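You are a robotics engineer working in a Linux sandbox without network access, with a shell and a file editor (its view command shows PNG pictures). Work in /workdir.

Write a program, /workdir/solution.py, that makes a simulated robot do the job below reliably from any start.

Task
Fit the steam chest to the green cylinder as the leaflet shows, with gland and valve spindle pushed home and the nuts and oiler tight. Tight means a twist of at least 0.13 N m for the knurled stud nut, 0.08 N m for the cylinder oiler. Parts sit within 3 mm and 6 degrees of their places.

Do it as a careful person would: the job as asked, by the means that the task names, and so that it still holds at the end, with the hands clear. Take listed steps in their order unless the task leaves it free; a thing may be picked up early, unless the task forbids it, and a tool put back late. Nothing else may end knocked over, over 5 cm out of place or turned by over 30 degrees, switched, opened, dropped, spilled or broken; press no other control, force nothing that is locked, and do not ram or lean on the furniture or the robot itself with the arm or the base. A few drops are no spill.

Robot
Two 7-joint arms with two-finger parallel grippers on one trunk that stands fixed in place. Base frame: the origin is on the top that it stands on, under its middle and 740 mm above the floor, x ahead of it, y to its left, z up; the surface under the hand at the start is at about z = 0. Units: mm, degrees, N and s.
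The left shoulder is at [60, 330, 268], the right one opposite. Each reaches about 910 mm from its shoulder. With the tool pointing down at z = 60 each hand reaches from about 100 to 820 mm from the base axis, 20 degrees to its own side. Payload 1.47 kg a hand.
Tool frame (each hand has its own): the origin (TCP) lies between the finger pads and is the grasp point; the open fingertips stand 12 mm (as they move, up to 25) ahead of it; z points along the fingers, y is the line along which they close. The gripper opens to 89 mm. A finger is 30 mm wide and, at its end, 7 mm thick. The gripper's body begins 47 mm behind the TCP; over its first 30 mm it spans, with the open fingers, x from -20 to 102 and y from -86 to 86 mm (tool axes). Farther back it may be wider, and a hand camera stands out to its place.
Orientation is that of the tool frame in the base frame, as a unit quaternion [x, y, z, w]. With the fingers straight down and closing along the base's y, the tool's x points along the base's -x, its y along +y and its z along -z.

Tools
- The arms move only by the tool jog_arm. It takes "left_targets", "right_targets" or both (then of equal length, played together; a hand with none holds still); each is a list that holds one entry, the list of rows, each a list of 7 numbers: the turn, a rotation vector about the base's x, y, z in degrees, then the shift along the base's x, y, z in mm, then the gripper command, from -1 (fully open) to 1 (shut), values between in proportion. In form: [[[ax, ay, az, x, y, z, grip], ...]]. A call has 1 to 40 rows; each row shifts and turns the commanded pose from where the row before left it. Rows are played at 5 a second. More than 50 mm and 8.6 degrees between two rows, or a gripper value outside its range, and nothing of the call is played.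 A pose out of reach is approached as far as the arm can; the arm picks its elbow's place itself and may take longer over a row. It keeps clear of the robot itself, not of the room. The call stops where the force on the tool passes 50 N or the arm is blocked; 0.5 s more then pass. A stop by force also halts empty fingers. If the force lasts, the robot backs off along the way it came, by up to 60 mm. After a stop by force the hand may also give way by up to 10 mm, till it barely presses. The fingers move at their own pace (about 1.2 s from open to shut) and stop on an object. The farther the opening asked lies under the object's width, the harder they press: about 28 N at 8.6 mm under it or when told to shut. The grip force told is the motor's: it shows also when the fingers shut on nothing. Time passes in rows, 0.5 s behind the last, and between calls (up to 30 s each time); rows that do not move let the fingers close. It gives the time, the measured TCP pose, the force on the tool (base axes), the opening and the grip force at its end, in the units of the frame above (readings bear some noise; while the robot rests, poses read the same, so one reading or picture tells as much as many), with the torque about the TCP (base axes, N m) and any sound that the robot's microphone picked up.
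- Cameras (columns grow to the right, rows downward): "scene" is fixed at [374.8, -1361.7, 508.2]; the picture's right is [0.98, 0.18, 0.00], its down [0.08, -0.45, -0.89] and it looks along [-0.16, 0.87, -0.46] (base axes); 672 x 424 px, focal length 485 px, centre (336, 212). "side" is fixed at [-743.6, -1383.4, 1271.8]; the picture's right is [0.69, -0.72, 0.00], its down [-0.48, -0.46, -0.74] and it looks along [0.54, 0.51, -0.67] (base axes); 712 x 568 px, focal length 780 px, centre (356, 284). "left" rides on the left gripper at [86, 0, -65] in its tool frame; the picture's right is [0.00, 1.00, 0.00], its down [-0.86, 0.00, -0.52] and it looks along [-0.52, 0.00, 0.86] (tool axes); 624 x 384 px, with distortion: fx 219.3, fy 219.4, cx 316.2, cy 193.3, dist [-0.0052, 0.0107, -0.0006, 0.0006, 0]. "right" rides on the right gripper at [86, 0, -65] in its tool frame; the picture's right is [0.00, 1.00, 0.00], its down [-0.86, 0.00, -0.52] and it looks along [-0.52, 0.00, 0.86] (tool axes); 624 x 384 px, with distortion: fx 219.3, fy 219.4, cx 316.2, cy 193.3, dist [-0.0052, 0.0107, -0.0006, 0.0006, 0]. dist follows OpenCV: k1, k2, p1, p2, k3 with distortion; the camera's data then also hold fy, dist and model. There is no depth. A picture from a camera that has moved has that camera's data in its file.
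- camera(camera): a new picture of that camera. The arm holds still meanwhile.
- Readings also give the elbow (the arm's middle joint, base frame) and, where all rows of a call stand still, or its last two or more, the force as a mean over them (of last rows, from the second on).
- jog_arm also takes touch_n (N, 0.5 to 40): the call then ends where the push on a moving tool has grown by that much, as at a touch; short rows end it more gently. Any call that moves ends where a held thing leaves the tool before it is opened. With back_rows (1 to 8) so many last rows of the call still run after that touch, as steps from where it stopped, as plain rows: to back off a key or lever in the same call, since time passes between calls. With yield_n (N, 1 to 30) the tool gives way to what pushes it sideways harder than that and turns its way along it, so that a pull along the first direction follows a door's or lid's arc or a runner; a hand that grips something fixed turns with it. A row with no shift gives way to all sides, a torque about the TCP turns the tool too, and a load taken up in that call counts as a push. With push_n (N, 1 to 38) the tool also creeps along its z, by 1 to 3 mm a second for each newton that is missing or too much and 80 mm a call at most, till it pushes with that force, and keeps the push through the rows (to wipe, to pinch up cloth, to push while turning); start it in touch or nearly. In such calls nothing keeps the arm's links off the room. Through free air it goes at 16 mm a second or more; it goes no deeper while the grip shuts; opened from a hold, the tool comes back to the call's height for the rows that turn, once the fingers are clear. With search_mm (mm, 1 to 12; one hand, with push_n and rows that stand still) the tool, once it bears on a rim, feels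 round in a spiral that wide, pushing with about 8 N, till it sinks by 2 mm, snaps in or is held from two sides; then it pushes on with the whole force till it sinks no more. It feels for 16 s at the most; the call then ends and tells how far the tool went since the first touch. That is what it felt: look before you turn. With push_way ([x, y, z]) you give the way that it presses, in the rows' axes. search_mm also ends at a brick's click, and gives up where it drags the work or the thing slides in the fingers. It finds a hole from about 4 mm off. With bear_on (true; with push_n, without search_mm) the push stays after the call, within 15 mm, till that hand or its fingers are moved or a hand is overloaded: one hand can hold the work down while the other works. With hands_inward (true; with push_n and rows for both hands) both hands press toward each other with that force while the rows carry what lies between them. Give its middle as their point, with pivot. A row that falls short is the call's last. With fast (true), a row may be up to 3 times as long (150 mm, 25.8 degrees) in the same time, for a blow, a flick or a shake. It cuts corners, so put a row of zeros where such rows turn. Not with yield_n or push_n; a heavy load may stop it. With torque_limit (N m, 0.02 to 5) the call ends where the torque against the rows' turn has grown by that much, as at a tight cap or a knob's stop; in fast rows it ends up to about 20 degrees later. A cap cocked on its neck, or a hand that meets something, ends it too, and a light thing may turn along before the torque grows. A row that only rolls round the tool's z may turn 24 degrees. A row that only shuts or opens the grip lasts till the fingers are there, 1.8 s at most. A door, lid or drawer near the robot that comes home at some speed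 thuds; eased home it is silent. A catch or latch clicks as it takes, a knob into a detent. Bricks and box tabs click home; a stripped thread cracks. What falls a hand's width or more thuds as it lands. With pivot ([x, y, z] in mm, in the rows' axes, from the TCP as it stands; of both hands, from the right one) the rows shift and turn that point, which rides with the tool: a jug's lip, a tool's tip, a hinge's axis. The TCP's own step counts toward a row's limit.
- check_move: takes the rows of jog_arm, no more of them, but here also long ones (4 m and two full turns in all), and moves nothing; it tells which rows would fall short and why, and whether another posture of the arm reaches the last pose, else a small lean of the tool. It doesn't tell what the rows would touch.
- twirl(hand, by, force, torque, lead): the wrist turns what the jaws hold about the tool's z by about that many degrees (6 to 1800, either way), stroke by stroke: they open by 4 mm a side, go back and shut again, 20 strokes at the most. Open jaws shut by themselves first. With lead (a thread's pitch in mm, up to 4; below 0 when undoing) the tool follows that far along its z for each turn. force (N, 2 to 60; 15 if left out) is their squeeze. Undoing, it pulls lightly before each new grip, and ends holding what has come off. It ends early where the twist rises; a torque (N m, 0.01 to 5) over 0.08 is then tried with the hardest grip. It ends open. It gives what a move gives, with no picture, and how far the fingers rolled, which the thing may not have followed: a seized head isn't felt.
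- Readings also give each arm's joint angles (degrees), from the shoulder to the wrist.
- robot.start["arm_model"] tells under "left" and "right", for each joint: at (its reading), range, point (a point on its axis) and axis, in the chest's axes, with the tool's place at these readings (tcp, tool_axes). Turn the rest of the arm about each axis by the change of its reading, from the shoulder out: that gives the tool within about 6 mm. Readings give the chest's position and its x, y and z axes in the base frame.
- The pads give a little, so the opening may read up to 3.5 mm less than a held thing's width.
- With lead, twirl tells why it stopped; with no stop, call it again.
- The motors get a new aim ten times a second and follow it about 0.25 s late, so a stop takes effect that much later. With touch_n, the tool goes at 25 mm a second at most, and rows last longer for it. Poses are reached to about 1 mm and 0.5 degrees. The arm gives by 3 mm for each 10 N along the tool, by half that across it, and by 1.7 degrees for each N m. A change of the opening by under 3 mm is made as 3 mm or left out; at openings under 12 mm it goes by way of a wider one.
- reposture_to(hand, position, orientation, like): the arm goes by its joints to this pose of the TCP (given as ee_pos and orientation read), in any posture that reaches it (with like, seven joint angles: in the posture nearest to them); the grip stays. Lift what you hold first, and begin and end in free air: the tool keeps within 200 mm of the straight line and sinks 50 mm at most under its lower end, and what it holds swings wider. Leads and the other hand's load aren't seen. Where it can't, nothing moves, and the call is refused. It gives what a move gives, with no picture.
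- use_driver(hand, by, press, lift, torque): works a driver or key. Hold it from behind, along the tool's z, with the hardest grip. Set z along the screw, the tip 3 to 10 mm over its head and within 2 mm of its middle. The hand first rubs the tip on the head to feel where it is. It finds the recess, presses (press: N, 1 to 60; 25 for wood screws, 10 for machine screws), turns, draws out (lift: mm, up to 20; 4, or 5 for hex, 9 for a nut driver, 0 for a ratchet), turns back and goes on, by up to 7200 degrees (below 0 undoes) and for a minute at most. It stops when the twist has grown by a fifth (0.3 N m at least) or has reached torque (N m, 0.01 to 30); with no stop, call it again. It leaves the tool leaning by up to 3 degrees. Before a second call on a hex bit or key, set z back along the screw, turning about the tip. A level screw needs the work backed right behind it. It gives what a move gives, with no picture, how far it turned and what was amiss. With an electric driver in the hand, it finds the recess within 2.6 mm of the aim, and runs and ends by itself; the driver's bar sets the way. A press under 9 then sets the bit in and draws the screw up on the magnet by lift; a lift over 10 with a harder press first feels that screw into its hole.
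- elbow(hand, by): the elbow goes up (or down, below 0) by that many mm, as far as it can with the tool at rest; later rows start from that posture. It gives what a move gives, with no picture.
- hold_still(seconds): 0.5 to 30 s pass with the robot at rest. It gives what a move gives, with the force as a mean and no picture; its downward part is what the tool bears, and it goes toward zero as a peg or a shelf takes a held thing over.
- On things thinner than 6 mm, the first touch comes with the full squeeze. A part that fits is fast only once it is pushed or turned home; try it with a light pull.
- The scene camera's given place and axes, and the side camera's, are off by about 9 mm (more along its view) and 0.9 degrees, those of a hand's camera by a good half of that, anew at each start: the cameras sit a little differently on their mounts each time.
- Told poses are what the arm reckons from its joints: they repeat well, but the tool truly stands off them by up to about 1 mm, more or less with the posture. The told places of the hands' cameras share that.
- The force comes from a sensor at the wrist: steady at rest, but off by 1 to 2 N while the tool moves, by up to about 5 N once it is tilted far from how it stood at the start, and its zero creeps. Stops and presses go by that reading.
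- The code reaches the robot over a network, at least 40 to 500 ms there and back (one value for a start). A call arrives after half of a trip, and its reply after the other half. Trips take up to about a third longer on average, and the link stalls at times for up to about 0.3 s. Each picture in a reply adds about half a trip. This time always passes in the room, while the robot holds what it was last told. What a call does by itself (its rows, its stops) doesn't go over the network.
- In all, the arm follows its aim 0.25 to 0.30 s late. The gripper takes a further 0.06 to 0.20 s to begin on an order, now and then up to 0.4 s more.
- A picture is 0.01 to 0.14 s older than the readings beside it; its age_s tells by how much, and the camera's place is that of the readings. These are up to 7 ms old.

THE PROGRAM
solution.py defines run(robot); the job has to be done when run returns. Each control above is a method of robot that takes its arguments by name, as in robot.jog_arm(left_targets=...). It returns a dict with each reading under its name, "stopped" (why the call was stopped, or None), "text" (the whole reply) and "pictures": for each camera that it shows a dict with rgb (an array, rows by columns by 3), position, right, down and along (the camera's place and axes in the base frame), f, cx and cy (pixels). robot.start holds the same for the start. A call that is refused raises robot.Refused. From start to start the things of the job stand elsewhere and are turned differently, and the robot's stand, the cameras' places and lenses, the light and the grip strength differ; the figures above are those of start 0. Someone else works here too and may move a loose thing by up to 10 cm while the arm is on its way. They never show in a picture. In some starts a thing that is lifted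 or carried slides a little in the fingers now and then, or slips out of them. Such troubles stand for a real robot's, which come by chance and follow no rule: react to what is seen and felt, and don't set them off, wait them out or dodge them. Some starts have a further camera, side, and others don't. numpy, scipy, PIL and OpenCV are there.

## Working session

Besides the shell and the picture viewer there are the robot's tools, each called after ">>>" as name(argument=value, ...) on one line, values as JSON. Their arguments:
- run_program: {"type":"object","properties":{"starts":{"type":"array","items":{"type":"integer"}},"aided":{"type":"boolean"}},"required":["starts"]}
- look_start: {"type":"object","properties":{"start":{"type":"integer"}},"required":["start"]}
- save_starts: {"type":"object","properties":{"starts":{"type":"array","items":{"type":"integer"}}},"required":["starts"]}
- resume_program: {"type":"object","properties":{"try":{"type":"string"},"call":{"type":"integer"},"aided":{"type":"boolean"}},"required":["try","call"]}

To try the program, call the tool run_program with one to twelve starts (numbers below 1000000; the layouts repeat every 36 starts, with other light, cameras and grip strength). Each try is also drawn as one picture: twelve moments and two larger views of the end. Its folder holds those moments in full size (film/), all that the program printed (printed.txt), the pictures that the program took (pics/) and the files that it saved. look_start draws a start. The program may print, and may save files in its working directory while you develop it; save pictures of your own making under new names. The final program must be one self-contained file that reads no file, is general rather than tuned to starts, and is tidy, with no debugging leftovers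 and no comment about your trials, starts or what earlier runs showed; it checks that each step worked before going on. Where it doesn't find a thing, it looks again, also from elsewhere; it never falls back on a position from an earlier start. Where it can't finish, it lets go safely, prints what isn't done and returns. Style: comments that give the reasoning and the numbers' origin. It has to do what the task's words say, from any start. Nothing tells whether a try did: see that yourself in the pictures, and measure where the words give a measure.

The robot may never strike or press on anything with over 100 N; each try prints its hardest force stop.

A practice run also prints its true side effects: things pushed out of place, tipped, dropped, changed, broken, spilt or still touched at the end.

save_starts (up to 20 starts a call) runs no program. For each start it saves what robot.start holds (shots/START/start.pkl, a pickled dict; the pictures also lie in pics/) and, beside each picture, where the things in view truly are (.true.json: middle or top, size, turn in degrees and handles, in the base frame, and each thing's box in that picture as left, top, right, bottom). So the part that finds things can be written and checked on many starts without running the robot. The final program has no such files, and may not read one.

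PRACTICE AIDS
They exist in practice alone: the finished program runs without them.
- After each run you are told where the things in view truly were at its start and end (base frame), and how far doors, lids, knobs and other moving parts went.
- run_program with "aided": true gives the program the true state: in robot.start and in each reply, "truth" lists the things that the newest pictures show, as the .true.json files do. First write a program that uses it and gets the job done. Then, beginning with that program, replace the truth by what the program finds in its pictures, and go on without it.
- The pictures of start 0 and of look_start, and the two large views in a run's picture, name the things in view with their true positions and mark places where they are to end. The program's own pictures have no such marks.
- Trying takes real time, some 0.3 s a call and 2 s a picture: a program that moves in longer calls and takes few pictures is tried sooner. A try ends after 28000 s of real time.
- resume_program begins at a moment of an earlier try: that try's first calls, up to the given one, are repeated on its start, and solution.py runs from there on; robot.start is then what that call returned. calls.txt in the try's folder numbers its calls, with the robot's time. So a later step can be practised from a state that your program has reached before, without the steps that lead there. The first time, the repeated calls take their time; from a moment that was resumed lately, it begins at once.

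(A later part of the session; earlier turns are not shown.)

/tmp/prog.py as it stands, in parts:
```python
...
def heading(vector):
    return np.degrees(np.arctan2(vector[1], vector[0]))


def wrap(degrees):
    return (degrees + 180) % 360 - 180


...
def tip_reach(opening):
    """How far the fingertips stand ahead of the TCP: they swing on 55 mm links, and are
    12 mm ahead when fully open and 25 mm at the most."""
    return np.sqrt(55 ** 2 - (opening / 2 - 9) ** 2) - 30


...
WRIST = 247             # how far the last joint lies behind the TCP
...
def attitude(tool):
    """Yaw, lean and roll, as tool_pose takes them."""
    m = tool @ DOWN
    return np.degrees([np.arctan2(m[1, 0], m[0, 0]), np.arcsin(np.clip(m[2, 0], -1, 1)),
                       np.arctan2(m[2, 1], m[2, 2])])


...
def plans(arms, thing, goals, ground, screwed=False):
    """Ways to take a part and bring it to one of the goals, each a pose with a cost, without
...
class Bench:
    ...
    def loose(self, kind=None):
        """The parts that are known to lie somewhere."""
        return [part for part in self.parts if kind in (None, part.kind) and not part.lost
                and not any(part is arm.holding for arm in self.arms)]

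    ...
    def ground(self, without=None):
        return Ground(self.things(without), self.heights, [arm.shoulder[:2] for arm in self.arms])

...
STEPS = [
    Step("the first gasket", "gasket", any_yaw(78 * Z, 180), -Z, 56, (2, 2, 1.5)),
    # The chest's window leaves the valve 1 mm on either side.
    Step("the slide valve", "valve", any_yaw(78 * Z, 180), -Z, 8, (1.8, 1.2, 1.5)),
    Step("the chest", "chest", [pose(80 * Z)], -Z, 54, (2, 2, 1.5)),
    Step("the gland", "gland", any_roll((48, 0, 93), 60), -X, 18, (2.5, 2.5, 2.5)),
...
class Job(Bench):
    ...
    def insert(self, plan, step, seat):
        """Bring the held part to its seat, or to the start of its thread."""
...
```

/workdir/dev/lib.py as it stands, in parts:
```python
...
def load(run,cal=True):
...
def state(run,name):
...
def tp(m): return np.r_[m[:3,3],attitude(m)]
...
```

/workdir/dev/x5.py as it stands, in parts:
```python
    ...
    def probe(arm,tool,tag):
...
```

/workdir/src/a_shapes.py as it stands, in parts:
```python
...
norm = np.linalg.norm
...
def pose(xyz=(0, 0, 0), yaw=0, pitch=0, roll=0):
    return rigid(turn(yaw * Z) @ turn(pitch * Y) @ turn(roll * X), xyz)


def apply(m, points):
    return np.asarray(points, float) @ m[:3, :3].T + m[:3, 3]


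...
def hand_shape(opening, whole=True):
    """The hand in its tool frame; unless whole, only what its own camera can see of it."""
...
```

```bash
cd /workdir; dev/L 048_start23 1 230 | head -60; echo; dev/L 048_start2 1 230 | head -40
```

```text
===== 1 found [('cover',array([360.,143., 12.])),('gasket',array([306.,271., 21.])),('gasket',array([402.,264., 21.])),('chest',array([195.,149., 13.])),('nut',array([ 101.,-106., 6.])),('nut',array([ 299.,-275., 6.])),('nut',arra
 # HARD nut [ 107.89 -252.91 0. 9. 0. 0. ] 81.89581631801207
50 103s l 24 [ 159.7 689.4 300.3 -120.1 -0. 0.4] e [-0.3 -0.6 0.3] F [-0.1,0.0,-0.3] T [0.01,-0.02,-0.01] w 88.8 J7 30.0 el 433 
52 110s r 29 [ 111.2 -247.6 85.8 -110.9 29.8 0. ] e [ 0.9 -1. 0. ] F [-0.5,-1.0,1.2] T [0.2,-0.06,-0.02] w 31.5 J7 -28.3 el 491 
53 camera right
55 114s r 1 [ 109.4 -246.8 85.5 -113.8 30. -0.2] e [-0.1 -0.5 -0.3] F [-0.7,-1.2,0.8] T [0.19,-0.08,-0.02] w 31.5 J7 -26.7 el 492 
 # grasp nut (array([-0.87, 0.5 , 0. ]),17.6) [ 109.53 -246.33 30.78 -114. 30. 0. ] 0.0
56 117s r 14 {'touch_n': 6} [ 109.9 -246.8 31.4 -113.8 30. -0.2] e [ 0.4 -0.5 0.6] F [-0.6,-1.0,0.9] T [0.17,-0.08,-0.01] w 31.5 J7 -15.5 el 550 
57 119s r 1 [ 109.8 -246.9 31.4 -113.8 30. -0.2] e [ 0.2 -0.5 0.5] F [-0.5,-1.1,1.1] T [0.19,-0.08,-0.02] w 18.1 J7 -15.5 el 550 
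58 120s r 3 [ 109.9 -247.1 39. -113.8 30. -0.2] e [ 0.3 -0.7 0.1] F [-0.7,-1.2,0.8] T [0.2,-0.08,-0.01] w 18.1 J7 -16.1 el 545 
59 121s r 3 [ 109.7 -247.5 41.5 -113.8 29.9 -0.2] e [ 0. -0.9 -21.4] F [-0.7,-1.0,1.0] T [0.18,-0.09,-0.01] w 18.1 J7 -16.3 el 544 
 # SETBACK the arm fell short of its aim
60 check right 2 right hand would fall short: row 1 (row 1: the arm would meet the robot's body; short by 19.0 mm and 0.0 degrees; another posture of the arm reaches the last pose)
61 check right 6 right hand would fall short: row 1 (row 1: the arm would meet the robot's body; short by 4.0 mm and 0.0 degrees; another posture of the arm reaches the last pose)
62 check right 8 right hand would fall short: row 1 (row 1: the arm would meet the robot's body; short by 4.0 mm and 0.0 degrees; another posture of the arm reaches the last pose)
63 check right 9 right hand would fall short: row 1 (row 1: the arm would meet the robot's body; short by 4.0 mm and 0.0 degrees; another posture of the arm reaches the last pose)
64 check right 10 right hand would fall short: row 1 (row 1: the arm would meet the robot's body; short by 4.0 mm and 0.0 degrees; another posture of the arm reaches the last pose)
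65 check right 15 right hand would fall short: row 1,14,15 (row 1: the arm would meet the robot's body; short by 4.0 mm and 0.0 degrees; another posture of the arm reaches the last pose)
66 check right 10 right hand would fall short: row 1 (row 1: the arm would meet the robot's body; short by 4.0 mm and 0.0 degrees; another posture of the arm reaches the last pose)
67 check right 12 right hand would fall short: row 1 (row 1: the arm would meet the robot's body; short by 4.0 mm and 0.0 degrees; another posture of the arm reaches the last pose)
68 check right 10 right hand would fall short: row 1 (row 1: the arm would meet the robot's body; short by 4.0 mm and 0.0 degrees; another posture of the arm reaches the last pose)
69 check right 10 right hand would fall short: row 1 (row 1: the arm would meet the robot's body; short by 4.0 mm and 0.0 degrees; another posture of the arm reaches the last pose)
70 check right 12 right hand would fall short: row 1 (row 1: the arm would meet the robot's body; short by 4.0 mm and 0.0 degrees; another posture of the arm reaches the last pose)
71 check right 12 right hand would fall short: row 1 (row 1: the arm would meet the robot's body; short by 4.0 mm and 0.0 degrees; another posture of the arm reaches the last pose)
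72 check right 12 right hand would fall short: row 1 (row 1: the arm would meet the robot's body; short by 4.0 mm and 0.0 degrees; another posture of the arm reaches the last pose)
73 check right 12 right hand would fall short: row 1 (row 1: the arm would meet the robot's body; short by 4.0 mm and 0.0 degrees; another posture of the arm reaches the last pose)
74 check right 14 right hand would fall short: row 1,13,14 (row 1: the arm would meet the robot's body; short by 4.0 mm and 0.0 degrees; another posture of the arm reaches the last pose)
75 check right 14 right hand would fall short: row 1 (row 1: the arm would meet the robot's body; short by 4.0 mm and 0.0 degrees; another posture of the arm reaches the last pose)
76 126s r 6 {'touch_n': 4} [ 110. -247.3 31. -113.8 30. -0.2] e [ 0.3 0.2 11. ] F [-0.7,-1.2,1.0] T [0.21,-0.09,-0.02] w 18.1 J7 -15.4 el 550 stopped in row 5: TOUCH
77 128s r 1 [ 109.9 -247.3 31. -113.8 30. -0.2] e [-0.1 0. 0. ] F [-0.7,-1.2,1.2] T [0.2,-0.09,-0.02] w 29.6 J7 -15.4 el 550 
78 129s r 3 [ 109.7 -247. 41.4 -113.8 29.9 -0.2] e [-0.3 0.3 0.4] F [-0.8,-1.2,0.9] T [0.19,-0.09,-0.01] w 29.6 J7 -16.2 el 544 
79 130s r 3 [ 109.8 -247. 42.2 -113.8 30. -0.2] e [ -0.3 0.4 -33.8] F [-0.8,-0.9,1.1] T [0.16,-0.1,0.0] w 29.6 J7 -16.2 el 544 
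81 136s r 26 [ 162.6 -214.1 51.8 -145.3 19.9 0.3] e [ -0.6 0.2 -34.1] F [-1.0,-0.7,0.2] T [0.09,-0.13,-0.01] w 88.4 J7 -7.2 el 542 
82 138s r 7 [ 293. -214.4 201.4 -144.9 19.9 -0.1] e [ 0.1 -0.1 1.4] F [-0.7,-0.5,0.6] T [0.08,-0.11,-0.01] w 88.4 J7 -14.1 el 555 
84 144s r 24 [ 68. -197.9 84.7 -54.9 20.2 -0.2] e [ 0.1 -0.4 -1.2] F [0.1,-0.3,1.1] T [0.08,0.07,-0.01] w 88.4 J7 -40.8 el 483 
85 camera right
87 152s r 36 [ 158.7 -689.9 301. 119.7 0.4 0.1] e [-1.3 0.1 1. ] F [-0.4,-0.2,0.6] T [0.03,-0.06,0.0] w 88.4 J7 -4.5 el 556 
89 160s l 32 [ 162.5 -215.5 85.1 -144.8 20.1 -0.3] e [-0.7 -1.2 -0.8] F [-0.3,-0.1,-0.3] T [0.0,-0.03,-0.01] w 88.8 J7 83.2 el 515 
90 camera left
 # make_out nut (array([ 107.76,-252.3 , 0. ,-168.54, 0. , 0. ]),array([1. ,0.71,1. ]),False)
92 172s l 33 [ 159.8 689.3 300.1 -119.9 -0.2 -0. ] e [-0.2 -0.7 0.1] F [0.1,0.0,-0.5] T [0.0,0.01,-0.01] w 88.8 J7 30.8 el 430 
94 179s r 30 [ 109.5 -245.4 85.2 -108.6 29.8 0.3] e [-0.4 0.4 -0.6] F [-0.5,-1.2,1.4] T [0.23,-0.06,-0.02] w 31.3 J7 -19.0 el 516 
95 camera right
96 check right 2 right hand would fall short: row 1,2 (row 1: the arm would meet the robot's body; short by 3.0 mm and 21.0 degrees; another posture of the arm reaches the last pose)
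97 check right 1 right hand would fall short: row 1 (row 1: the arm would meet the robot's body; short by 38.0 mm and 2.0 degrees; another posture of the arm reaches the last pose)
99 189s r 30 [ 159.7 -689.5 300. 119.9 0.1 0.1] e [-0.3 0.5 0. ] F [-0.8,-0.3,0.5] T [0.05,-0.11,-0.02] w 88.8 J7 -5.0 el 556 
100 check left 18 left hand would fall short: row 17,18 (row 17: the arm would meet the other arm; short by 5.0 mm and 0.0 degrees; no clear posture reaches the last pose from here; it do
102 197s l 36 [ 109.1 -244.2 86. -105.5 35.9 0.3] e [-0.2 1.3 -0.1] F [0.0,-0.5,-0.2] T [0.03,0.01,-0.02] w 31.5 J7 83.6 el 521 
103 camera left
105 208s l 36 [ 159.4 689.5 300.1 -120. 0.2 -0.3] e [-0.6 -0.5 0.1] F [-0.4,0.0,-0.3] T [0.0,-0.06,-0.02] w 88.8 J7 31.1 el 429 
107 215s r 30 [ 110.9 -245.3 85.8 -111.5 35.8 0.3] e [ 0.1 -0.8 -0.3] F [-0.5,-1.4,1.6] T [0.26,-0.07,-0.04] w 31.5 J7 -16.4 el 538 
108 camera right
110 218s r 1 [ 110.2 -244.5 86. -111.5 35.9 -0.1] e [ 0.2 1.3 -0.1] F [-0.4,-1.5,1.5] T [0.28,-0.05,-0.05] w 31.5 J7 -16.4 el 539 
 # grasp nut (array([-0.87, 0.5 , 0. ]),17.6) [ 110.03 -245.82 31.12 -111.54 36. 0. ] 0.0
111 222s r 14 {'touch_n': 6} [ 109.8 -245.7 31.5 -111.6 35.9 -0. ] e [-0.2 0.1 0.4] F [-0.3,-1.5,1.9] T [0.31,-0.05,-0.06] w 31.5 J7 -11.4 el 561 
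112 223s r 1 [ 110.3 -244.5 31.4 -111.6 35.9 -0. ] e [0.3 1.3 0.2] F [-0.5,-1.4,1.8] T [0.29,-0.05,-0.05] w 18.1 J7 -11.3 el 561 
113 225s r 3 [ 110.1 -245. 39. -111.5 35.9 -0.1] e [ 0.1 0.8 -0.2] F [-0.4,-1.7,1.3] T [0.3,-0.05,-0.06] w 18.1 J7 -12.4 el 558 
114 226s r 3 [ 109.9 -245. 40.4 -111.4 36. 0. ] e [ -0.1 0.6 -22.8] F [-0.4,-1.6,1.4] T [0.29,-0.06,-0.05] w 18.1 J7 -12.6 el 558 
 # SETBACK the arm fell short of its aim
115 check right 2 right hand would fall short: row 1 (row 1: the arm would meet the robot's body; short by 21.0 mm and 0.0 degrees; no clear posture reaches the last pose from here; it doe

===== 1 found [('cover',array([ 428.,-312., 12.])),('gasket',array([248., 48., 21.])),('gasket',array([154., 65., 21.])),('chest',array([ 116.,-196., 13.])),('nut',array([389.,-47., 6.])),('nut',array([ 108.,-397., 6.])),('oiler',
 # HARD nut [ 108.1 -396.51 0. 9. 0. 0. ] 73.38604048499788
47 97s l 29 [ 159.4 691.7 300.8 -120.1 -0.1 0.2] e [-0.6 1.7 0.8] F [-0.4,0.1,0.0] T [-0.03,-0.07,0.0] w 88.8 J7 35.0 el 398 
48 check right 10 right hand would fall short: row 9,10 (row 9: the arm would meet the robot's body; short by 6.0 mm and 0.0 degrees; no clear posture reaches the last pose from here; it 
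 # SETBACK neither arm can get at the nut
49 check right 10 right hand would fall short: row 9,10 (row 9: the arm would meet the robot's body; short by 6.0 mm and 0.0 degrees; no clear posture reaches the last pose from here; it 
 # SETBACK neither arm can get at the nut
 # HARD chest [ 115.79 -195.58 0. 166.9 0. 0. ] 116.97349795642499
51 105s r 26 [ 179. -169.8 111.1 -158.3 20.1 0.4] e [-0.2 0.3 0.5] F [0.4,-0.2,0.3] T [0.02,0.04,-0.01] w 88.8 J7 -0.6 el 526 
52 camera right
54 116s r 36 [ 133.9 -194.9 82.7 -13.5 -29.8 0.4] e [0.4 0.5 0.3] F [0.2,-0.3,-0.2] T [0.05,0.05,-0.01] w 72.0 J7 -143.8 el 532 
55 camera right
57 118s r 1 [ 132.5 -195.6 82.5 -13.5 -29.8 0.4] e [-0.4 0.3 0.1] F [0.1,-0.1,-0.3] T [0.03,0.04,-0.01] w 72.0 J7 -143.7 el 531 
 # grasp chest (array([0.,1.,0.]),58) [ 132.92 -195.87 27.43 -13.54 -30. 0. ] 0.0
58 121s r 14 {'touch_n': 6} [ 132.7 -195.4 27.7 -13.6 -29.8 0.3] e [-0.2 0.5 0.3] F [0.0,-0.3,-0.5] T [0.06,0.05,-0.02] w 72.0 J7 -152.5 el 560 
59 123s r 1 [ 132.7 -195.5 27.7 -13.5 -29.8 0.3] e [-0.2 0.3 0.2] F [-0.2,-0.3,-0.2] T [0.05,0.01,-0.02] w 48.1 J7 -152.4 el 560 
 # SETBACK the fingers did not get hold of the chest
60 124s r 1 [ 132.7 -195.5 27.6 -13.5 -29.8 0.3] e [ 0. 0. -0.1] F [0.0,-0.1,-0.5] T [0.03,0.05,0.0] w 60.0 J7 -152.5 el 560 
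61 125s r 3 [ 132.9 -195.7 38.2 -13.5 -29.8 0.3] e [ 0.2 -0.1 0.5] F [0.4,0.1,-0.3] T [0.0,0.09,0.01] w 60.0 J7 -150.2 el 556 
62 127s r 3 [ 133. -195.3 72.7 -13.5 -29.8 0.3] e [0.4 0.4 0. ] F [0.4,0.0,-0.5] T [0.02,0.09,0.01] w 60.0 J7 -144.8 el 537 
64 135s r 34 [ 174. -153. 85.8 -145.1 19.9 -0.1] e [ 0.2 0. -0.1] F [0.1,-0.3,0.0] T [0.04,0.0,-0.02] w 88.8 J7 -5.0 el 543 
65 camera right
67 143s r 34 [ 113. -195.5 112.8 34.9 -20.1 -0.5] e [ 0.8 0.6 -0.5] F [0.1,0.2,0.3] T [-0.03,0.0,-0.01] w 88.8 J7 -157.2 el 510 
68 camera right
70 153s r 40 [ 283.2 -195.5 200.1 154.8 -17.9 -0.1] e [-0.6 2.1 0.1] F [0.0,-0.1,0.0] T [0.0,0.01,0.01] w 88.8 J7 41.4 el 432 
71 156s r 11 [ 120.5 -196.4 112.4 124.9 -20.2 -0.3] e [-1.1 1. -0.9] F [-0.5,-0.2,0.4] T [0.03,-0.05,0.03] w 88.8 J7 117.2 el 438 
72 camera right
 # make_out chest (array([ 138.72,-110.01, 0. , 159.78, 0. , 0. ]),array([1. ,0.56,1. ]),False)
74 167s r 30 [ 144.6 -69.4 103. -100. 0. 0. ] e [-1.1 1.2 0. ] F [-0.3,-0.2,-0.3] T [0.03,-0.03,0.01] w 88.8 J7 -10.5 el 552 
75 camera right
77 171s r 17 [ 176.8 -116.9 102.5 169.9 -0.2 0.1] e [-1.3 0.1 -0.5] F [0.2,-0.2,0.1] T [0.01,0.05,0.0] w 88.8 J7 60.9 el 531 
78 camera right
80 178s r 29 [ 131.2 -109.3 110.9 -10.3 -20. -0.3] e [-0.8 -0.5 -0.4] F [0.2,-0.3,0.3] T [0.04,0.02,0.0] w 88.8 J7 -101.0 el 510 
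81 camera right
 # make_out chest (array([ 138.03,-110.18, 0. , 159.76, 0. , 0. ]),array([1. ,0.59,1. ]),False)
83 187s r 24 [ 176.3 -100.8 103.2 -165.3 0.1 0.2] e [-0.4 -0.8 0.2] F [-0.3,0.0,0.7] T [0.0,-0.04,0.01] w 88.8 J7 42.8 el 543 
84 camera right
86 191s r 9 [ 136.1 -109.9 83.9 159.7 -0.1 -0.4] e [-0.6 -0.8 0.2] F [0.1,0.0,0.0] T [0.0,0.03,-0.01] w 72.0 J7 78.5 el 531 
87 camera right
89 193s r 1 [ 136.3 -109.8 84. 159.7 0.1 -0.3] e [-0.2 -0.4 0.3] F [0.0,-0.1,0.0] T [0.0,0.01,-0.01] w 72.0 J7 78.2 el 531 
```

```bash
cd /workdir; awk 'index($0,"===== 1 ")==1{f=1} f' runs/048_start9/log.txt | sed 's/hand would fall short//; s/the arm would meet//; s/degrees/°/g' | cut -c1-190 | head -70
```

```text
===== 1 found [('cover', array([408., 163.,  12.])), ('gasket', array([302., 288.,  21.])), ('chest', array([157., 186.,  13.])), ('gasket', array([387., 332.,  21.])), ('gland', array([392.
   # HARD spindle [ 132.91 -238.24   25.    -67.54    0.      0.  ] 100.58343898093489
49 check left 10 every row is in reach
50 100s jog_a l 24  [ 158.8  689.3  299.7 -120.3    0.3   -0. ] e [-1.2 -0.7 -0.3] F [0.1, 0.4, -0.3] T [-0.05, 0.03, 0.01] w 88.7 J7 32.0 el 420  ['head pan, tilt: [11.8, 61.9]']
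51 check right 10 right : row 10 (row 10:  the robot's body; short by 16.0 mm and 0.0 °; no clear posture reaches the last pose from here; it d
52 check right 12 right : row 12 (row 12:  the robot's body; short by 20.0 mm and 0.0 °; no clear posture reaches the last pose from here)
53 check left 18 left : row 18 (row 18:  the robot's body; short by 16.0 mm and 0.0 °; no clear posture reaches the last pose from here; it do
54 check right 15 right : row 15 (row 15:  the robot's body; short by 17.0 mm and 0.0 °; no clear posture reaches the last pose from here; it d
55 check right 10 right : row 10 (row 10:  the robot's body; short by 16.0 mm and 0.0 °; no clear posture reaches the last pose from here; it d
56 check right 16 right : row 16 (row 16:  the robot's body; short by 15.0 mm and 0.0 °; no clear posture reaches the last pose from here; it d
57 check right 10 right : row 10 (row 10:  the robot's body; short by 15.0 mm and 0.0 °; no clear posture reaches the last pose from here; it d
58 check right 10 right : row 10 (row 10:  the robot's body; short by 12.0 mm and 0.0 °; no clear posture reaches the last pose from here; it d
59 check left 18 left : row 18 (row 18:  the robot's body; short by 9.0 mm and 0.0 °; no clear posture reaches the last pose from here; it doe
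60 check left 18 left : row 18 (row 18:  the robot's body; short by 14.0 mm and 0.0 °; no clear posture reaches the last pose from here; it do
61 check left 18 left : row 18 (row 18:  the robot's body; short by 16.0 mm and 0.0 °; no clear posture reaches the last pose from here; it do
62 check right 14 right : row 14 (row 14:  the robot's body; short by 16.0 mm and 0.0 °; no clear posture reaches the last pose from here; it d
63 check right 15 right : row 15 (row 15:  the robot's body; short by 21.0 mm and 0.0 °; no clear posture reaches the last pose from here)
64 check right 11 right : row 11 (row 11:  the robot's body; short by 23.0 mm and 0.0 °; no clear posture reaches the last pose from here; it d
65 check right 15 right : row 15 (row 15:  the robot's body; short by 22.0 mm and 0.0 °; no clear posture reaches the last pose from here; it d
66 check left 23 left : row 20, 21, 22, 23 (row 20: joint 1 at its end (1 is at the shoulder); short by 19.0 mm and 5.0 °; no clear posture reaches the last pos
67 check left 18 left : row 18 (row 18:  the robot's body; short by 15.0 mm and 0.0 °; no clear posture reaches the last pose from here; it do
68 check left 23 left : row 20, 21, 22, 23 (row 20: joint 1 at its end (1 is at the shoulder); short by 13.0 mm and 4.0 °; no clear posture reaches the last pos
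69 check left 17 left : row 17 (row 17:  the robot's body; short by 16.0 mm and 0.0 °; no clear posture reaches the last pose from here; it do
70 check left 18 left : row 18 (row 18:  the robot's body; short by 22.0 mm and 0.0 °; no clear posture reaches the last pose from here; it do
71 check left 19 left : row 19 (row 19:  the robot's body; short by 21.0 mm and 0.0 °; no clear posture reaches the last pose from here)
72 check right 14 right : row 14 (row 14:  the robot's body; short by 16.0 mm and 0.0 °; no clear posture reaches the last pose from here)
73 check left 24 left : row 20, 21, 22, 23, 24 (row 20: joint 1 at its end (1 is at the shoulder); short by 13.0 mm and 4.0 °; no clear posture reaches the last
74 check left 17 left : row 17 (row 17:  the robot's body; short by 22.0 mm and 0.0 °; no clear posture reaches the last pose from here; it do
75 check right 11 right : row 11 (row 11:  the robot's body; short by 42.0 mm and 0.0 °; no clear posture reaches the last pose from here)
76 check left 24 left : row 20, 21, 22, 23, 24 (row 20: joint 1 at its end (1 is at the shoulder); short by 5.0 mm and 2.0 °; no clear posture reaches the last 
77 check left 18 left : row 18 (row 18:  the robot's body; short by 16.0 mm and 0.0 °; no clear posture reaches the last pose from here; it do
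78 check right 16 right : row 16 (row 16:  the robot's body; short by 42.0 mm and 0.0 °; no clear posture reaches the last pose from here)
79 check left 18 left : row 18 (row 18:  the robot's body; short by 40.0 mm and 0.0 °; no clear posture reaches the last pose from here)
80 check right 14 right : row 14 (row 14:  the robot's body; short by 17.0 mm and 0.0 °; no clear posture reaches the last pose from here)
81 check left 18 left : row 15, 16, 18 (row 15: the arm is stretched; short by 1.0 mm and 4.0 °; no clear posture reaches the last pose from here)
82 check left 27 left : row 24, 25, 27 (row 24: joint 7 at its end (1 is at the shoulder); short by 1.0 mm and 11.0 °; no clear posture reaches the last pose fr
83 check left 24 left : row 24 (row 24:  the robot's body; short by 42.0 mm and 0.0 °; no clear posture reaches the last pose from here)
84 check left 18 left : row 18 (row 18:  the robot's body; short by 41.0 mm and 0.0 °; no clear posture reaches the last pose from here)
85 check right 16 right : row 16 (row 16:  the robot's body; short by 46.0 mm and 0.0 °; no clear posture reaches the last pose from here)
86 check right 11 right : row 11 (row 11:  the robot's body; short by 46.0 mm and 0.0 °; no clear posture reaches the last pose from here)
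87 check left 18 left : row 18 (row 18:  the robot's body; short by 47.0 mm and 0.0 °; no clear posture reaches the last pose from here)
88 check left 24 left : row 24 (row 24:  the robot's body; short by 46.0 mm and 0.0 °; no clear posture reaches the last pose from here)
89 check left 18 left : row 18 (row 18:  the robot's body; short by 46.0 mm and 0.0 °; no clear posture reaches the last pose from here)
90 check right 11 right : row 10, 11 (row 10:  the robot's body; short by 10.0 mm and 0.0 °; no clear posture reaches the last pose from here)
91 check right 16 right : row 16 (row 16:  the robot's body; short by 52.0 mm and 0.0 °; no clear posture reaches the last pose from here)
92 check left 18 left : row 15, 16, 17, 18 (row 15:  the other arm; short by 5.0 mm and 1.0 °; no clear posture reaches the last pose from her
93 check left 24 left : row 21, 22, 23, 24 (row 21:  the other arm; short by 4.0 mm and 1.0 °; no clear posture reaches the last pose from her
94 check left 17 left : row 14, 15, 16, 17 (row 14:  the other arm; short by 5.0 mm and 0.0 °; no clear posture reaches the last pose from her
95 check right 12 right : row 11, 12 (row 11:  the robot's body; short by 6.0 mm and 0.0 °; no clear posture reaches the last pose from here; i
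96 check right 11 right : row 10, 11 (row 10:  the robot's body; short by 14.0 mm and 0.0 °; no clear posture reaches the last pose from here; 
97 check left 19 left : row 15, 16, 18, 19 (row 15:  the other arm; short by 28.0 mm and 4.0 °; no clear posture reaches the last pose from he
98 check right 16 right : row 15, 16 (row 15:  the robot's body; short by 18.0 mm and 0.0 °; no clear posture reaches the last pose from here)
99 check left 19 left : row 15, 16, 18, 19 (row 15:  the other arm; short by 33.0 mm and 5.0 °; no clear posture reaches the last pose from he
100 check right 11 right : row 10, 11 (row 10:  the robot's body; short by 14.0 mm and 0.0 °; no clear posture reaches the last pose from here)
101 check left 24 left : row 20, 21, 22, 23, 24 (row 20:  the other arm; short by 16.0 mm and 5.0 °; no clear posture reaches the last pose fro
102 check left 18 left : row 14, 15, 17, 18 (row 14:  the other arm; short by 26.0 mm and 1.0 °; no clear posture reaches the last pose from he
103 check right 16 right : row 15, 16 (row 15:  the robot's body; short by 20.0 mm and 0.0 °; no clear posture reaches the last pose from here)
104 check left 18 left : row 15, 16, 17, 18 (row 15:  the other arm; short by 33.0 mm and 5.0 °; no clear posture reaches the last pose from he
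105 check left 24 left : row 20, 21, 22, 23, 24 (row 20:  the other arm; short by 20.0 mm and 7.0 °; no clear posture reaches the last pose fro
106 check left 17 left : row 14, 15, 16, 17 (row 14:  the other arm; short by 29.0 mm and 2.0 °; no clear posture reaches the last pose from he
   # SETBACK neither arm can get at the spindle
107 check right 10 right : row 10 (row 10:  the robot's body; short by 15.0 mm and 0.0 °; no clear posture reaches the last pose from here; it d
108 check right 12 right : row 12 (row 12:  the robot's body; short by 18.0 mm and 0.0 °; no clear posture reaches the last pose from here)
109 check right 15 right : row 15 (row 15:  the robot's body; short by 16.0 mm and 0.0 °; no clear posture reaches the last pose from here; it d
110 check right 10 right : row 10 (row 10:  the robot's body; short by 16.0 mm and 0.0 °; no clear posture reaches the last pose from here; it d
111 check left 18 left : row 18 (row 18:  the robot's body; short by 14.0 mm and 0.0 °; no clear posture reaches the last pose from here; it do
112 check right 16 right : row 16 (row 16:  the robot's body; short by 15.0 mm and 0.0 °; no clear posture reaches the last pose from here; it d
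113 check right 10 right : row 10 (row 10:  the robot's body; short by 14.0 mm and 0.0 °; no clear posture reaches the last pose from here; it d
114 check right 10 right : row 10 (row 10:  the robot's body; short by 10.0 mm and 0.0 °; no clear posture reaches the last pose from here; it d
115 check left 18 left : row 18 (row 18:  the robot's body; short by 9.0 mm and 0.0 °; no clear posture reaches the last pose from here; it doe
```

```bash
cd /workdir; sed -n '/^def rack_shape/,/^SHAPES/p' src/a_shapes.py; python - <<'EOF'
import pickle,glob,numpy as np
for f in sorted(glob.glob('/workdir/shots/*/start.pkl'))[::7]:
    s=pickle.load(open(f,'rb')); print(f.split('/')[3],[np.round(np.add(s['chest position'],s['arm_model'][h]['point'][0]),1) for h in ('left','right')])
EOF
cat > /tmp/d4.py <<'EOF'
import sys; sys.path.insert(0,'/workdir/dev')
from lib import *
job=state('048_start9','s01'); p=job.loose('spindle')[0]; step=STEPS[4]; seen=[]
for pl in plans(job.arms,p,[(job.cylinder.pose@s,0) for s in step.seats],job.ground(p)):
    t=p.pose@pl.grip; sk=hand_shape(round(pl.opening)).skin; W=apply(t,sk); d=norm(W[:,:2]-(60,-330),axis=1); f=sk[:,2]>-30; b=(sk[:,2]<=-30)&(sk[:,2]>-200)
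    print(pl.arm.side,tp(t).round(),pl.opening,'finger %.0f body %.0f at'%(d[f].min(),d[b].min()),sk[b][d[b].argmin()].round(),'wrist %.0f'%norm(apply(t,-WRIST*Z)[:2]-(60,-330)))
EOF
python /tmp/d4.py | head -30
```

```text
def rack_shape():
    """One gasket's half of the wooden rack, in that gasket's frame."""
    s = Shape()
    s.box("wood", (-38, 38), (-48, 48), (-20, -12))
    for side in (-1, 1):
        s.box("wood", (21 * side, 31 * side), (-48, 48), (-12, 0))
    return s


def rest_shape():
    """The wooden rest, in the frame of the spindle that lies on it."""
    s = Shape()
    s.box("wood", (-93, 7), (-17.5, 17.5), (-25, -15))
    for x in (-78.5, -7.5):
        s.box("wood", (x - 3, x + 3), (-9, 9), (-15, 2))
    return s


SHAPES = {"cylinder": cylinder_shape(), "gasket": gasket_shape(), "valve": valve_shape(),
0 [array([ 60.1, 330.1, 267.9]), array([  60.1, -329.9,  267.9])]
15 [array([ 60. , 329.9, 268. ]), array([  60. , -330.1,  268. ])]
21 [array([ 60.1, 330. , 268. ]), array([  60.1, -330. ,  268. ])]
28 [array([ 60. , 330.1, 267.9]), array([  60. , -329.9,  267.9])]
34 [array([ 59.9, 330.2, 268. ]), array([  59.9, -329.8,  268. ])]
9 [array([ 60. , 330.2, 267.9]), array([  60. , -329.8,  267.9])]
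right [ 152. -253.   40.   99.   15.   42.] 23.0 finger 88 body 89 at [ 15.  63. -44.] wrist 268
right [ 152. -255.   39.   96.   19.   43.] 23.0 finger 87 body 87 at [ 15.  63. -44.] wrist 267
right [ 152. -256.   38.   92.   23.   44.] 23.0 finger 86 body 84 at [ 15.  63. -44.] wrist 267
right [ 153. -259.   38.   87.   27.   46.] 29.0 finger 84 body 82 at [ 15.  65. -46.] wrist 267
left [ 152. -253.   40.   99.   15.   42.] 23.0 finger 88 body 89 at [ 15.  63. -44.] wrist 268
right [ 155. -257.   41.  -68.    0.  -40.] 29.0 finger 85 body 97 at [-15. -65. -46.] wrist 276
right [ 155. -257.   41.  112.    0.   40.] 29.0 finger 85 body 97 at [ 15.  65. -46.] wrist 276
right [ 153. -255.   40.  -61.    8.  -40.] 29.0 finger 86 body 99 at [-15. -65. -46.] wrist 282
right [ 153. -255.   40.  119.   -8.   40.] 29.0 finger 86 body 99 at [ 15.  65. -46.] wrist 282
right [ 152. -252.   39.  126.  -15.   42.] 29.0 finger 87 body 103 at [ 15.  65. -46.] wrist 290
left [ 152. -252.   39.  126.  -15.   42.] 29.0 finger 87 body 103 at [ 15.  65. -46.] wrist 290
left [ 153. -255.   40.  119.   -8.   40.] 29.0 finger 86 body 99 at [ 15.  65. -46.] wrist 282
left [ 155. -257.   41.  112.    0.   40.] 29.0 finger 85 body 97 at [ 15.  65. -46.] wrist 276
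right [ 152. -253.   40.  -81.  -15.  -42.] 23.0 finger 88 body 89 at [-15. -63. -44.] wrist 268
left [ 152. -255.   39.   96.   19.   43.] 23.0 finger 87 body 87 at [ 15.  63. -44.] wrist 267
right [ 152. -256.   38.  -88.  -23.  -44.] 23.0 finger 86 body 84 at [-15. -63. -44.] wrist 267
right [ 155. -261.   39.  106.    8.   40.] 23.0 finger 84 body 92 at [ 15.  63. -44.] wrist 271
right [ 155. -261.   39.  -74.   -8.  -40.] 23.0 finger 84 body 92 at [-15. -63. -44.] wrist 271
left [ 153. -255.   40.  -61.    8.  -40.] 29.0 finger 86 body 99 at [-15. -65. -46.] wrist 282
left [ 155. -257.   41.  -68.    0.  -40.] 29.0 finger 85 body 97 at [-15. -65. -46.] wrist 276
left [ 155. -261.   39.  106.    8.   40.] 23.0 finger 84 body 92 at [ 15.  63. -44.] wrist 271
left [ 152. -256.   38.   92.   23.   44.] 23.0 finger 86 body 84 at [ 15.  63. -44.] wrist 267
right [ 153. -256.   39.  -98.  -31.  -49.] 29.0 finger 87 body 80 at [-15. -65. -46.] wrist 268
left [ 153. -259.   38.   87.   27.   46.] 29.0 finger 84 body 82 at [ 15.  65. -46.] wrist 267
left [ 155. -261.   39.  -74.   -8.  -40.] 23.0 finger 84 body 92 at [-15. -63. -44.] wrist 271
right [ 144. -247.   44.  116.   -9.   20.] 23.0 finger 86 body 75 at [ 15.  63. -44.] wrist 211
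left [ 152. -253.   40.  -81.  -15.  -42.] 23.0 finger 88 body 89 at [-15. -63. -44.] wrist 268
right [ 145. -249.   44.  -64.    9.  -20.] 23.0 finger 85 body 74 at [-15. -63. -44.] wrist 210
left [ 144. -247.   44.  116.   -9.   20.] 23.0 finger 86 body 75 at [ 15.  63. -44.] wrist 211
right [ 154. -259.   39. -110.  -39.  -56.] 29.0 finger 82 body 75 at [-15. -65. -46.] wrist 268
```

```bash
cd /workdir/dev; cat > /tmp/d5.py <<'EOF'
import sys; sys.path.insert(0,'/workdir/dev')
from lib import *
import re
P=pickle.load(open('/workdir/runs/047_start17/probe.pkl','rb')); C=np.array([60,-330])
S=[]
for s,t,ok,tx in P:
    w=apply(t,-WRIST*Z)
    if norm(t[:2,3]-C)>190 or norm(w[:2]-C)<225: continue
    if not ok and not any("robot's body" in x for x in tx): continue
    S.append((t,ok))
y=np.array([o for _,o in S]); print(len(S),y.mean())
def best(v):
    o=np.argsort(v); e=np.cumsum(y[o])+ (np.sum(~y)-np.cumsum(~y[o])); i=e.argmin(); return e[i],v[o][i]
for op in (0,32,60,89):
  sk=hand_shape(op).skin; sk=sk[sk[:,2]>-200]; W=np.array([apply(t,sk) for t,_ in S]); r=[]
  for dx in (-10,0,10,20,30):
    for slope in (0,0.05,0.1,0.2):
      d=W[...,:2]-C-(dx,0)
      r.append((*best((norm(d,axis=2)+slope*np.minimum(W[...,2],150)).min(1)),'cyl',dx,slope))
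      r.append((*best((np.abs(d).max(2)+slope*np.minimum(W[...,2],150)).min(1)),'box',dx,slope))
  print(op,[tuple(round(float(x),2) if not isinstance(x,str) else x for x in q) for q in sorted(r)[:4]])
EOF
python /tmp/d5.py
```

```text
440 0.6636363636363637
0 [(37.0, 78.54, 'cyl', 20.0, 0.2), (38.0, 73.48, 'cyl', 30.0, 0.2), (41.0, 68.2, 'box', 20.0, 0.2), (41.0, 86.42, 'cyl', 10.0, 0.2)]
32 [(25.0, 72.13, 'cyl', 20.0, 0.2), (28.0, 68.59, 'cyl', 20.0, 0.1), (29.0, 68.64, 'cyl', 30.0, 0.2), (31.0, 71.0, 'cyl', 10.0, 0.1)]
60 [(30.0, 77.09, 'cyl', 10.0, 0.2), (33.0, 64.23, 'cyl', 20.0, 0.1), (33.0, 69.42, 'cyl', 20.0, 0.2), (35.0, 71.4, 'cyl', 10.0, 0.1)]
89 [(51.0, 68.16, 'cyl', 10.0, 0.1), (52.0, 57.57, 'cyl', 20.0, 0.05), (53.0, 82.63, 'cyl', 0.0, 0.2), (54.0, 65.55, 'cyl', 20.0, 0.2)]
```

```bash
cd /workdir/dev; cat >> /tmp/d5.py <<'EOF'
sk=hand_shape(32).skin; sk=sk[sk[:,2]>-200]
for s,t,ok,tx in P:
    w=apply(t,-WRIST*Z)
    if norm(t[:2,3]-C)>190 or norm(w[:2]-C)<225: continue
    if not ok and not any("robot's body" in x for x in tx): continue
    W=apply(t,sk); v=norm(W[:,:2]-C-(20,0),axis=1)+0.2*np.minimum(W[:,2],150); i=v.argmin()
    if (v[i]>72)!=ok:
        tip=apply(t,tip_reach(32)*Z); rad=heading(np.r_[tip[:2]-C,0]); a=attitude(t); x=[x for x in tx if "robot's body" in x]
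        print(f"{s[0]} {ok} v{v[i]:.0f} at{sk[i].round()} r{norm(tip[:2]-C):.0f} dir{rad:4.0f} z{tip[2]:3.0f} rel{wrap(a[0]-rad):5.0f} lean{a[1]:4.0f} roll{a[2]:4.0f} wr{norm(w[:2]-C):4.0f} lowest {W[:,2].min():.0f}",x and re.sub(r".*?(row [0-9, ]+) \(.*short by ([0-9.]+) mm and [0-9.]+ degrees; (.{12})[^;]*(.*)",r"\1 \2 \3\4",x[0].split('\n')[0])[:90])
EOF
python /tmp/d5.py | tail -26
```

```text
r False v78 at[-12. -30.  17.] r110 dir  71 z 14 rel -115 lean -43 roll -30 wr 261 lowest -4 row 11 10.0 no clear pos; it does with the tool turned by [-8.0, 8.0, 10.0] degrees about 
r False v114 at[-12. -30.  17.] r140 dir  58 z 32 rel -109 lean  55 roll   0 wr 300 lowest -8 row 10, 11 20.0 no clear pos; it does with the tool turned by [-5.0, 7.0, -12.0] degrees a
r False v74 at[-15. -66. -47.] r125 dir -59 z 29 rel  -93 lean  43 roll   0 wr 229 lowest 17 row 8 16.0 no clear pos; it does with the tool turned by [10.0, 5.0, -10.0] degrees about 
r False v74 at[-12.  30.  17.] r110 dir -53 z 14 rel   92 lean -43 roll  15 wr 251 lowest -0 row 12 15.0 no clear pos; it does with the tool turned by [-7.0, 13.0, 3.0] degrees about 
r False v134 at[-15. -23.  25.] r140 dir  83 z 29 rel -147 lean  43 roll -15 wr 331 lowest 11 row 11 15.0 no clear pos; it does with the tool turned by [-5.0, 10.0, -10.0] degrees abou
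r True v69 at[ 12. -30.  17.] r110 dir  20 z 14 rel  -60 lean -43 roll   0 wr 259 lowest 4 []
r False v98 at[-12. -30.  17.] r125 dir  55 z 32 rel -109 lean  55 roll   0 wr 289 lowest -8 row 10, 11 7.0 no clear pos; it does with the tool turned by [-5.0, 7.0, -12.0] degrees ab
r False v73 at[-12. -30.  17.] r110 dir  17 z 26 rel  -93 lean  30 roll -15 wr 227 lowest 13 row 9 3.0 another post
r False v74 at[ 15.  66. -47.] r125 dir -59 z 17 rel   71 lean -55 roll -15 wr 259 lowest 2 row 13 48.0 another post
r False v77 at[ 15. -66. -47.] r125 dir  53 z 32 rel  -71 lean -55 roll  15 wr 259 lowest 17 row 12 29.0 another post
r True v72 at[-15.  16.  25.] r92 dir  41 z 14 rel -177 lean  43 roll   0 wr 277 lowest 2 []
r False v76 at[-15.  66. -47.] r140 dir  29 z 14 rel  108 lean  43 roll -15 wr 230 lowest -4 row 8 39.0 another post
r False v74 at[ 15. -62. -43.] r92 dir  99 z 29 rel  -73 lean -43 roll   0 wr 230 lowest 19 row 13, 14 27.0 no clear pos
r False v115 at[-15. -23.  25.] r140 dir  66 z 14 rel -160 lean  43 roll  30 wr 305 lowest -15 row 8, 9, 10 9.0 no clear pos; it does with the tool turned by [1.0, 11.0, -10.0] degrees 
r False v82 at[-12. -30.  17.] r125 dir  19 z 29 rel -130 lean  43 roll  30 wr 244 lowest 0 row 8 7.0 another post
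r False v75 at[-15. -16.  25.] r92 dir -36 z 29 rel  162 lean  43 roll  15 wr 284 lowest 11 row 9 48.0 another post
r False v72 at[-15. -23.  25.] r92 dir  63 z 14 rel -144 lean  43 roll   0 wr 265 lowest 2 row 9, 10 4.0 another post
r True v70 at[ 15. -23.  25.] r110 dir  -1 z 14 rel  -52 lean -43 roll   0 wr 267 lowest 4 []
r False v112 at[-15. -23.  25.] r125 dir  78 z 17 rel -146 lean  55 roll   0 wr 333 lowest -23 row 10, 11 19.0 no clear pos; it does with the tool turned by [-3.0, 8.0, -12.0] degrees a
r True v68 at[108.  24. -60.] r110 dir  46 z 11 rel   30 lean -30 roll   0 wr 238 lowest 3 []
l False v76 at[-15. -66. -47.] r140 dir   3 z 32 rel  -79 lean  55 roll   0 wr 239 lowest -8 row 12 24.0 no clear pos; it does with the tool turned by [-2.0, 8.0, -12.0] degrees about
l False v116 at[12. 30. 17.] r140 dir  59 z 32 rel   66 lean -55 roll   0 wr 307 lowest 20 row 9, 10 18.0 no clear pos; it does with the tool turned by [12.0, 1.0, 9.0] degrees abou
l False v108 at[15. 23. 25.] r125 dir  74 z 14 rel   79 lean -43 roll  30 wr 317 lowest -4 row 9 52.0 no clear pos; it does with the tool turned by [0.0, 10.0, -11.0] degrees about 
l False v72 at[-15. -23.  25.] r84 dir  70 z 29 rel -115 lean  43 roll -30 wr 289 lowest 0 row 16 22.0 no clear pos; it does with the tool turned by [-15.0, 16.0, -20.0] degrees abo
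l False v129 at[-15. -23.  25.] r140 dir  85 z 11 rel -140 lean  30 roll -30 wr 319 lowest -7 row 15 5.0 no clear pos; it does with the tool turned by [-7.0, 11.0, -8.0] degrees about 
l True v67 at[-15.  20.  25.] r92 dir  46 z 11 rel -176 lean  30 roll -15 wr 236 lowest -2 []
```

```bash
cd /workdir; ls; wc src/*.py; cat dev/b.sh; ls runs | tail -5
```

```text
dev
pics
runs
shots
solution.py
src
start0
   425   2373  17493 src/a_shapes.py
   296   1908  15549 src/b_edges.py
   370   2433  19600 src/c_find.py
   330   2125  17263 src/d_motion.py
   165   1359   9562 src/e_plan.py
   485   2991  25993 src/f_job.py
   319   2035  16843 src/g_steps.py
  2390  15224 122303 total
#!/bin/bash
# b.sh [last step] [state file]
cd /workdir
{ cat src/*.py dev/shim.py $X; echo "LAST=${1:-99}"; if [ -n "$2" ]; then python -c "
import zlib,base64,sys; print('STATE=',base64.b64encode(zlib.compress(open('$2','rb').read())))"; else echo "STATE=None"; fi; cat dev/run.py; } > solution.py
python -c "import ast;ast.parse(open('solution.py').read())" && wc -l solution.py
048_start2
048_start23
048_start33
048_start35
048_start9
```

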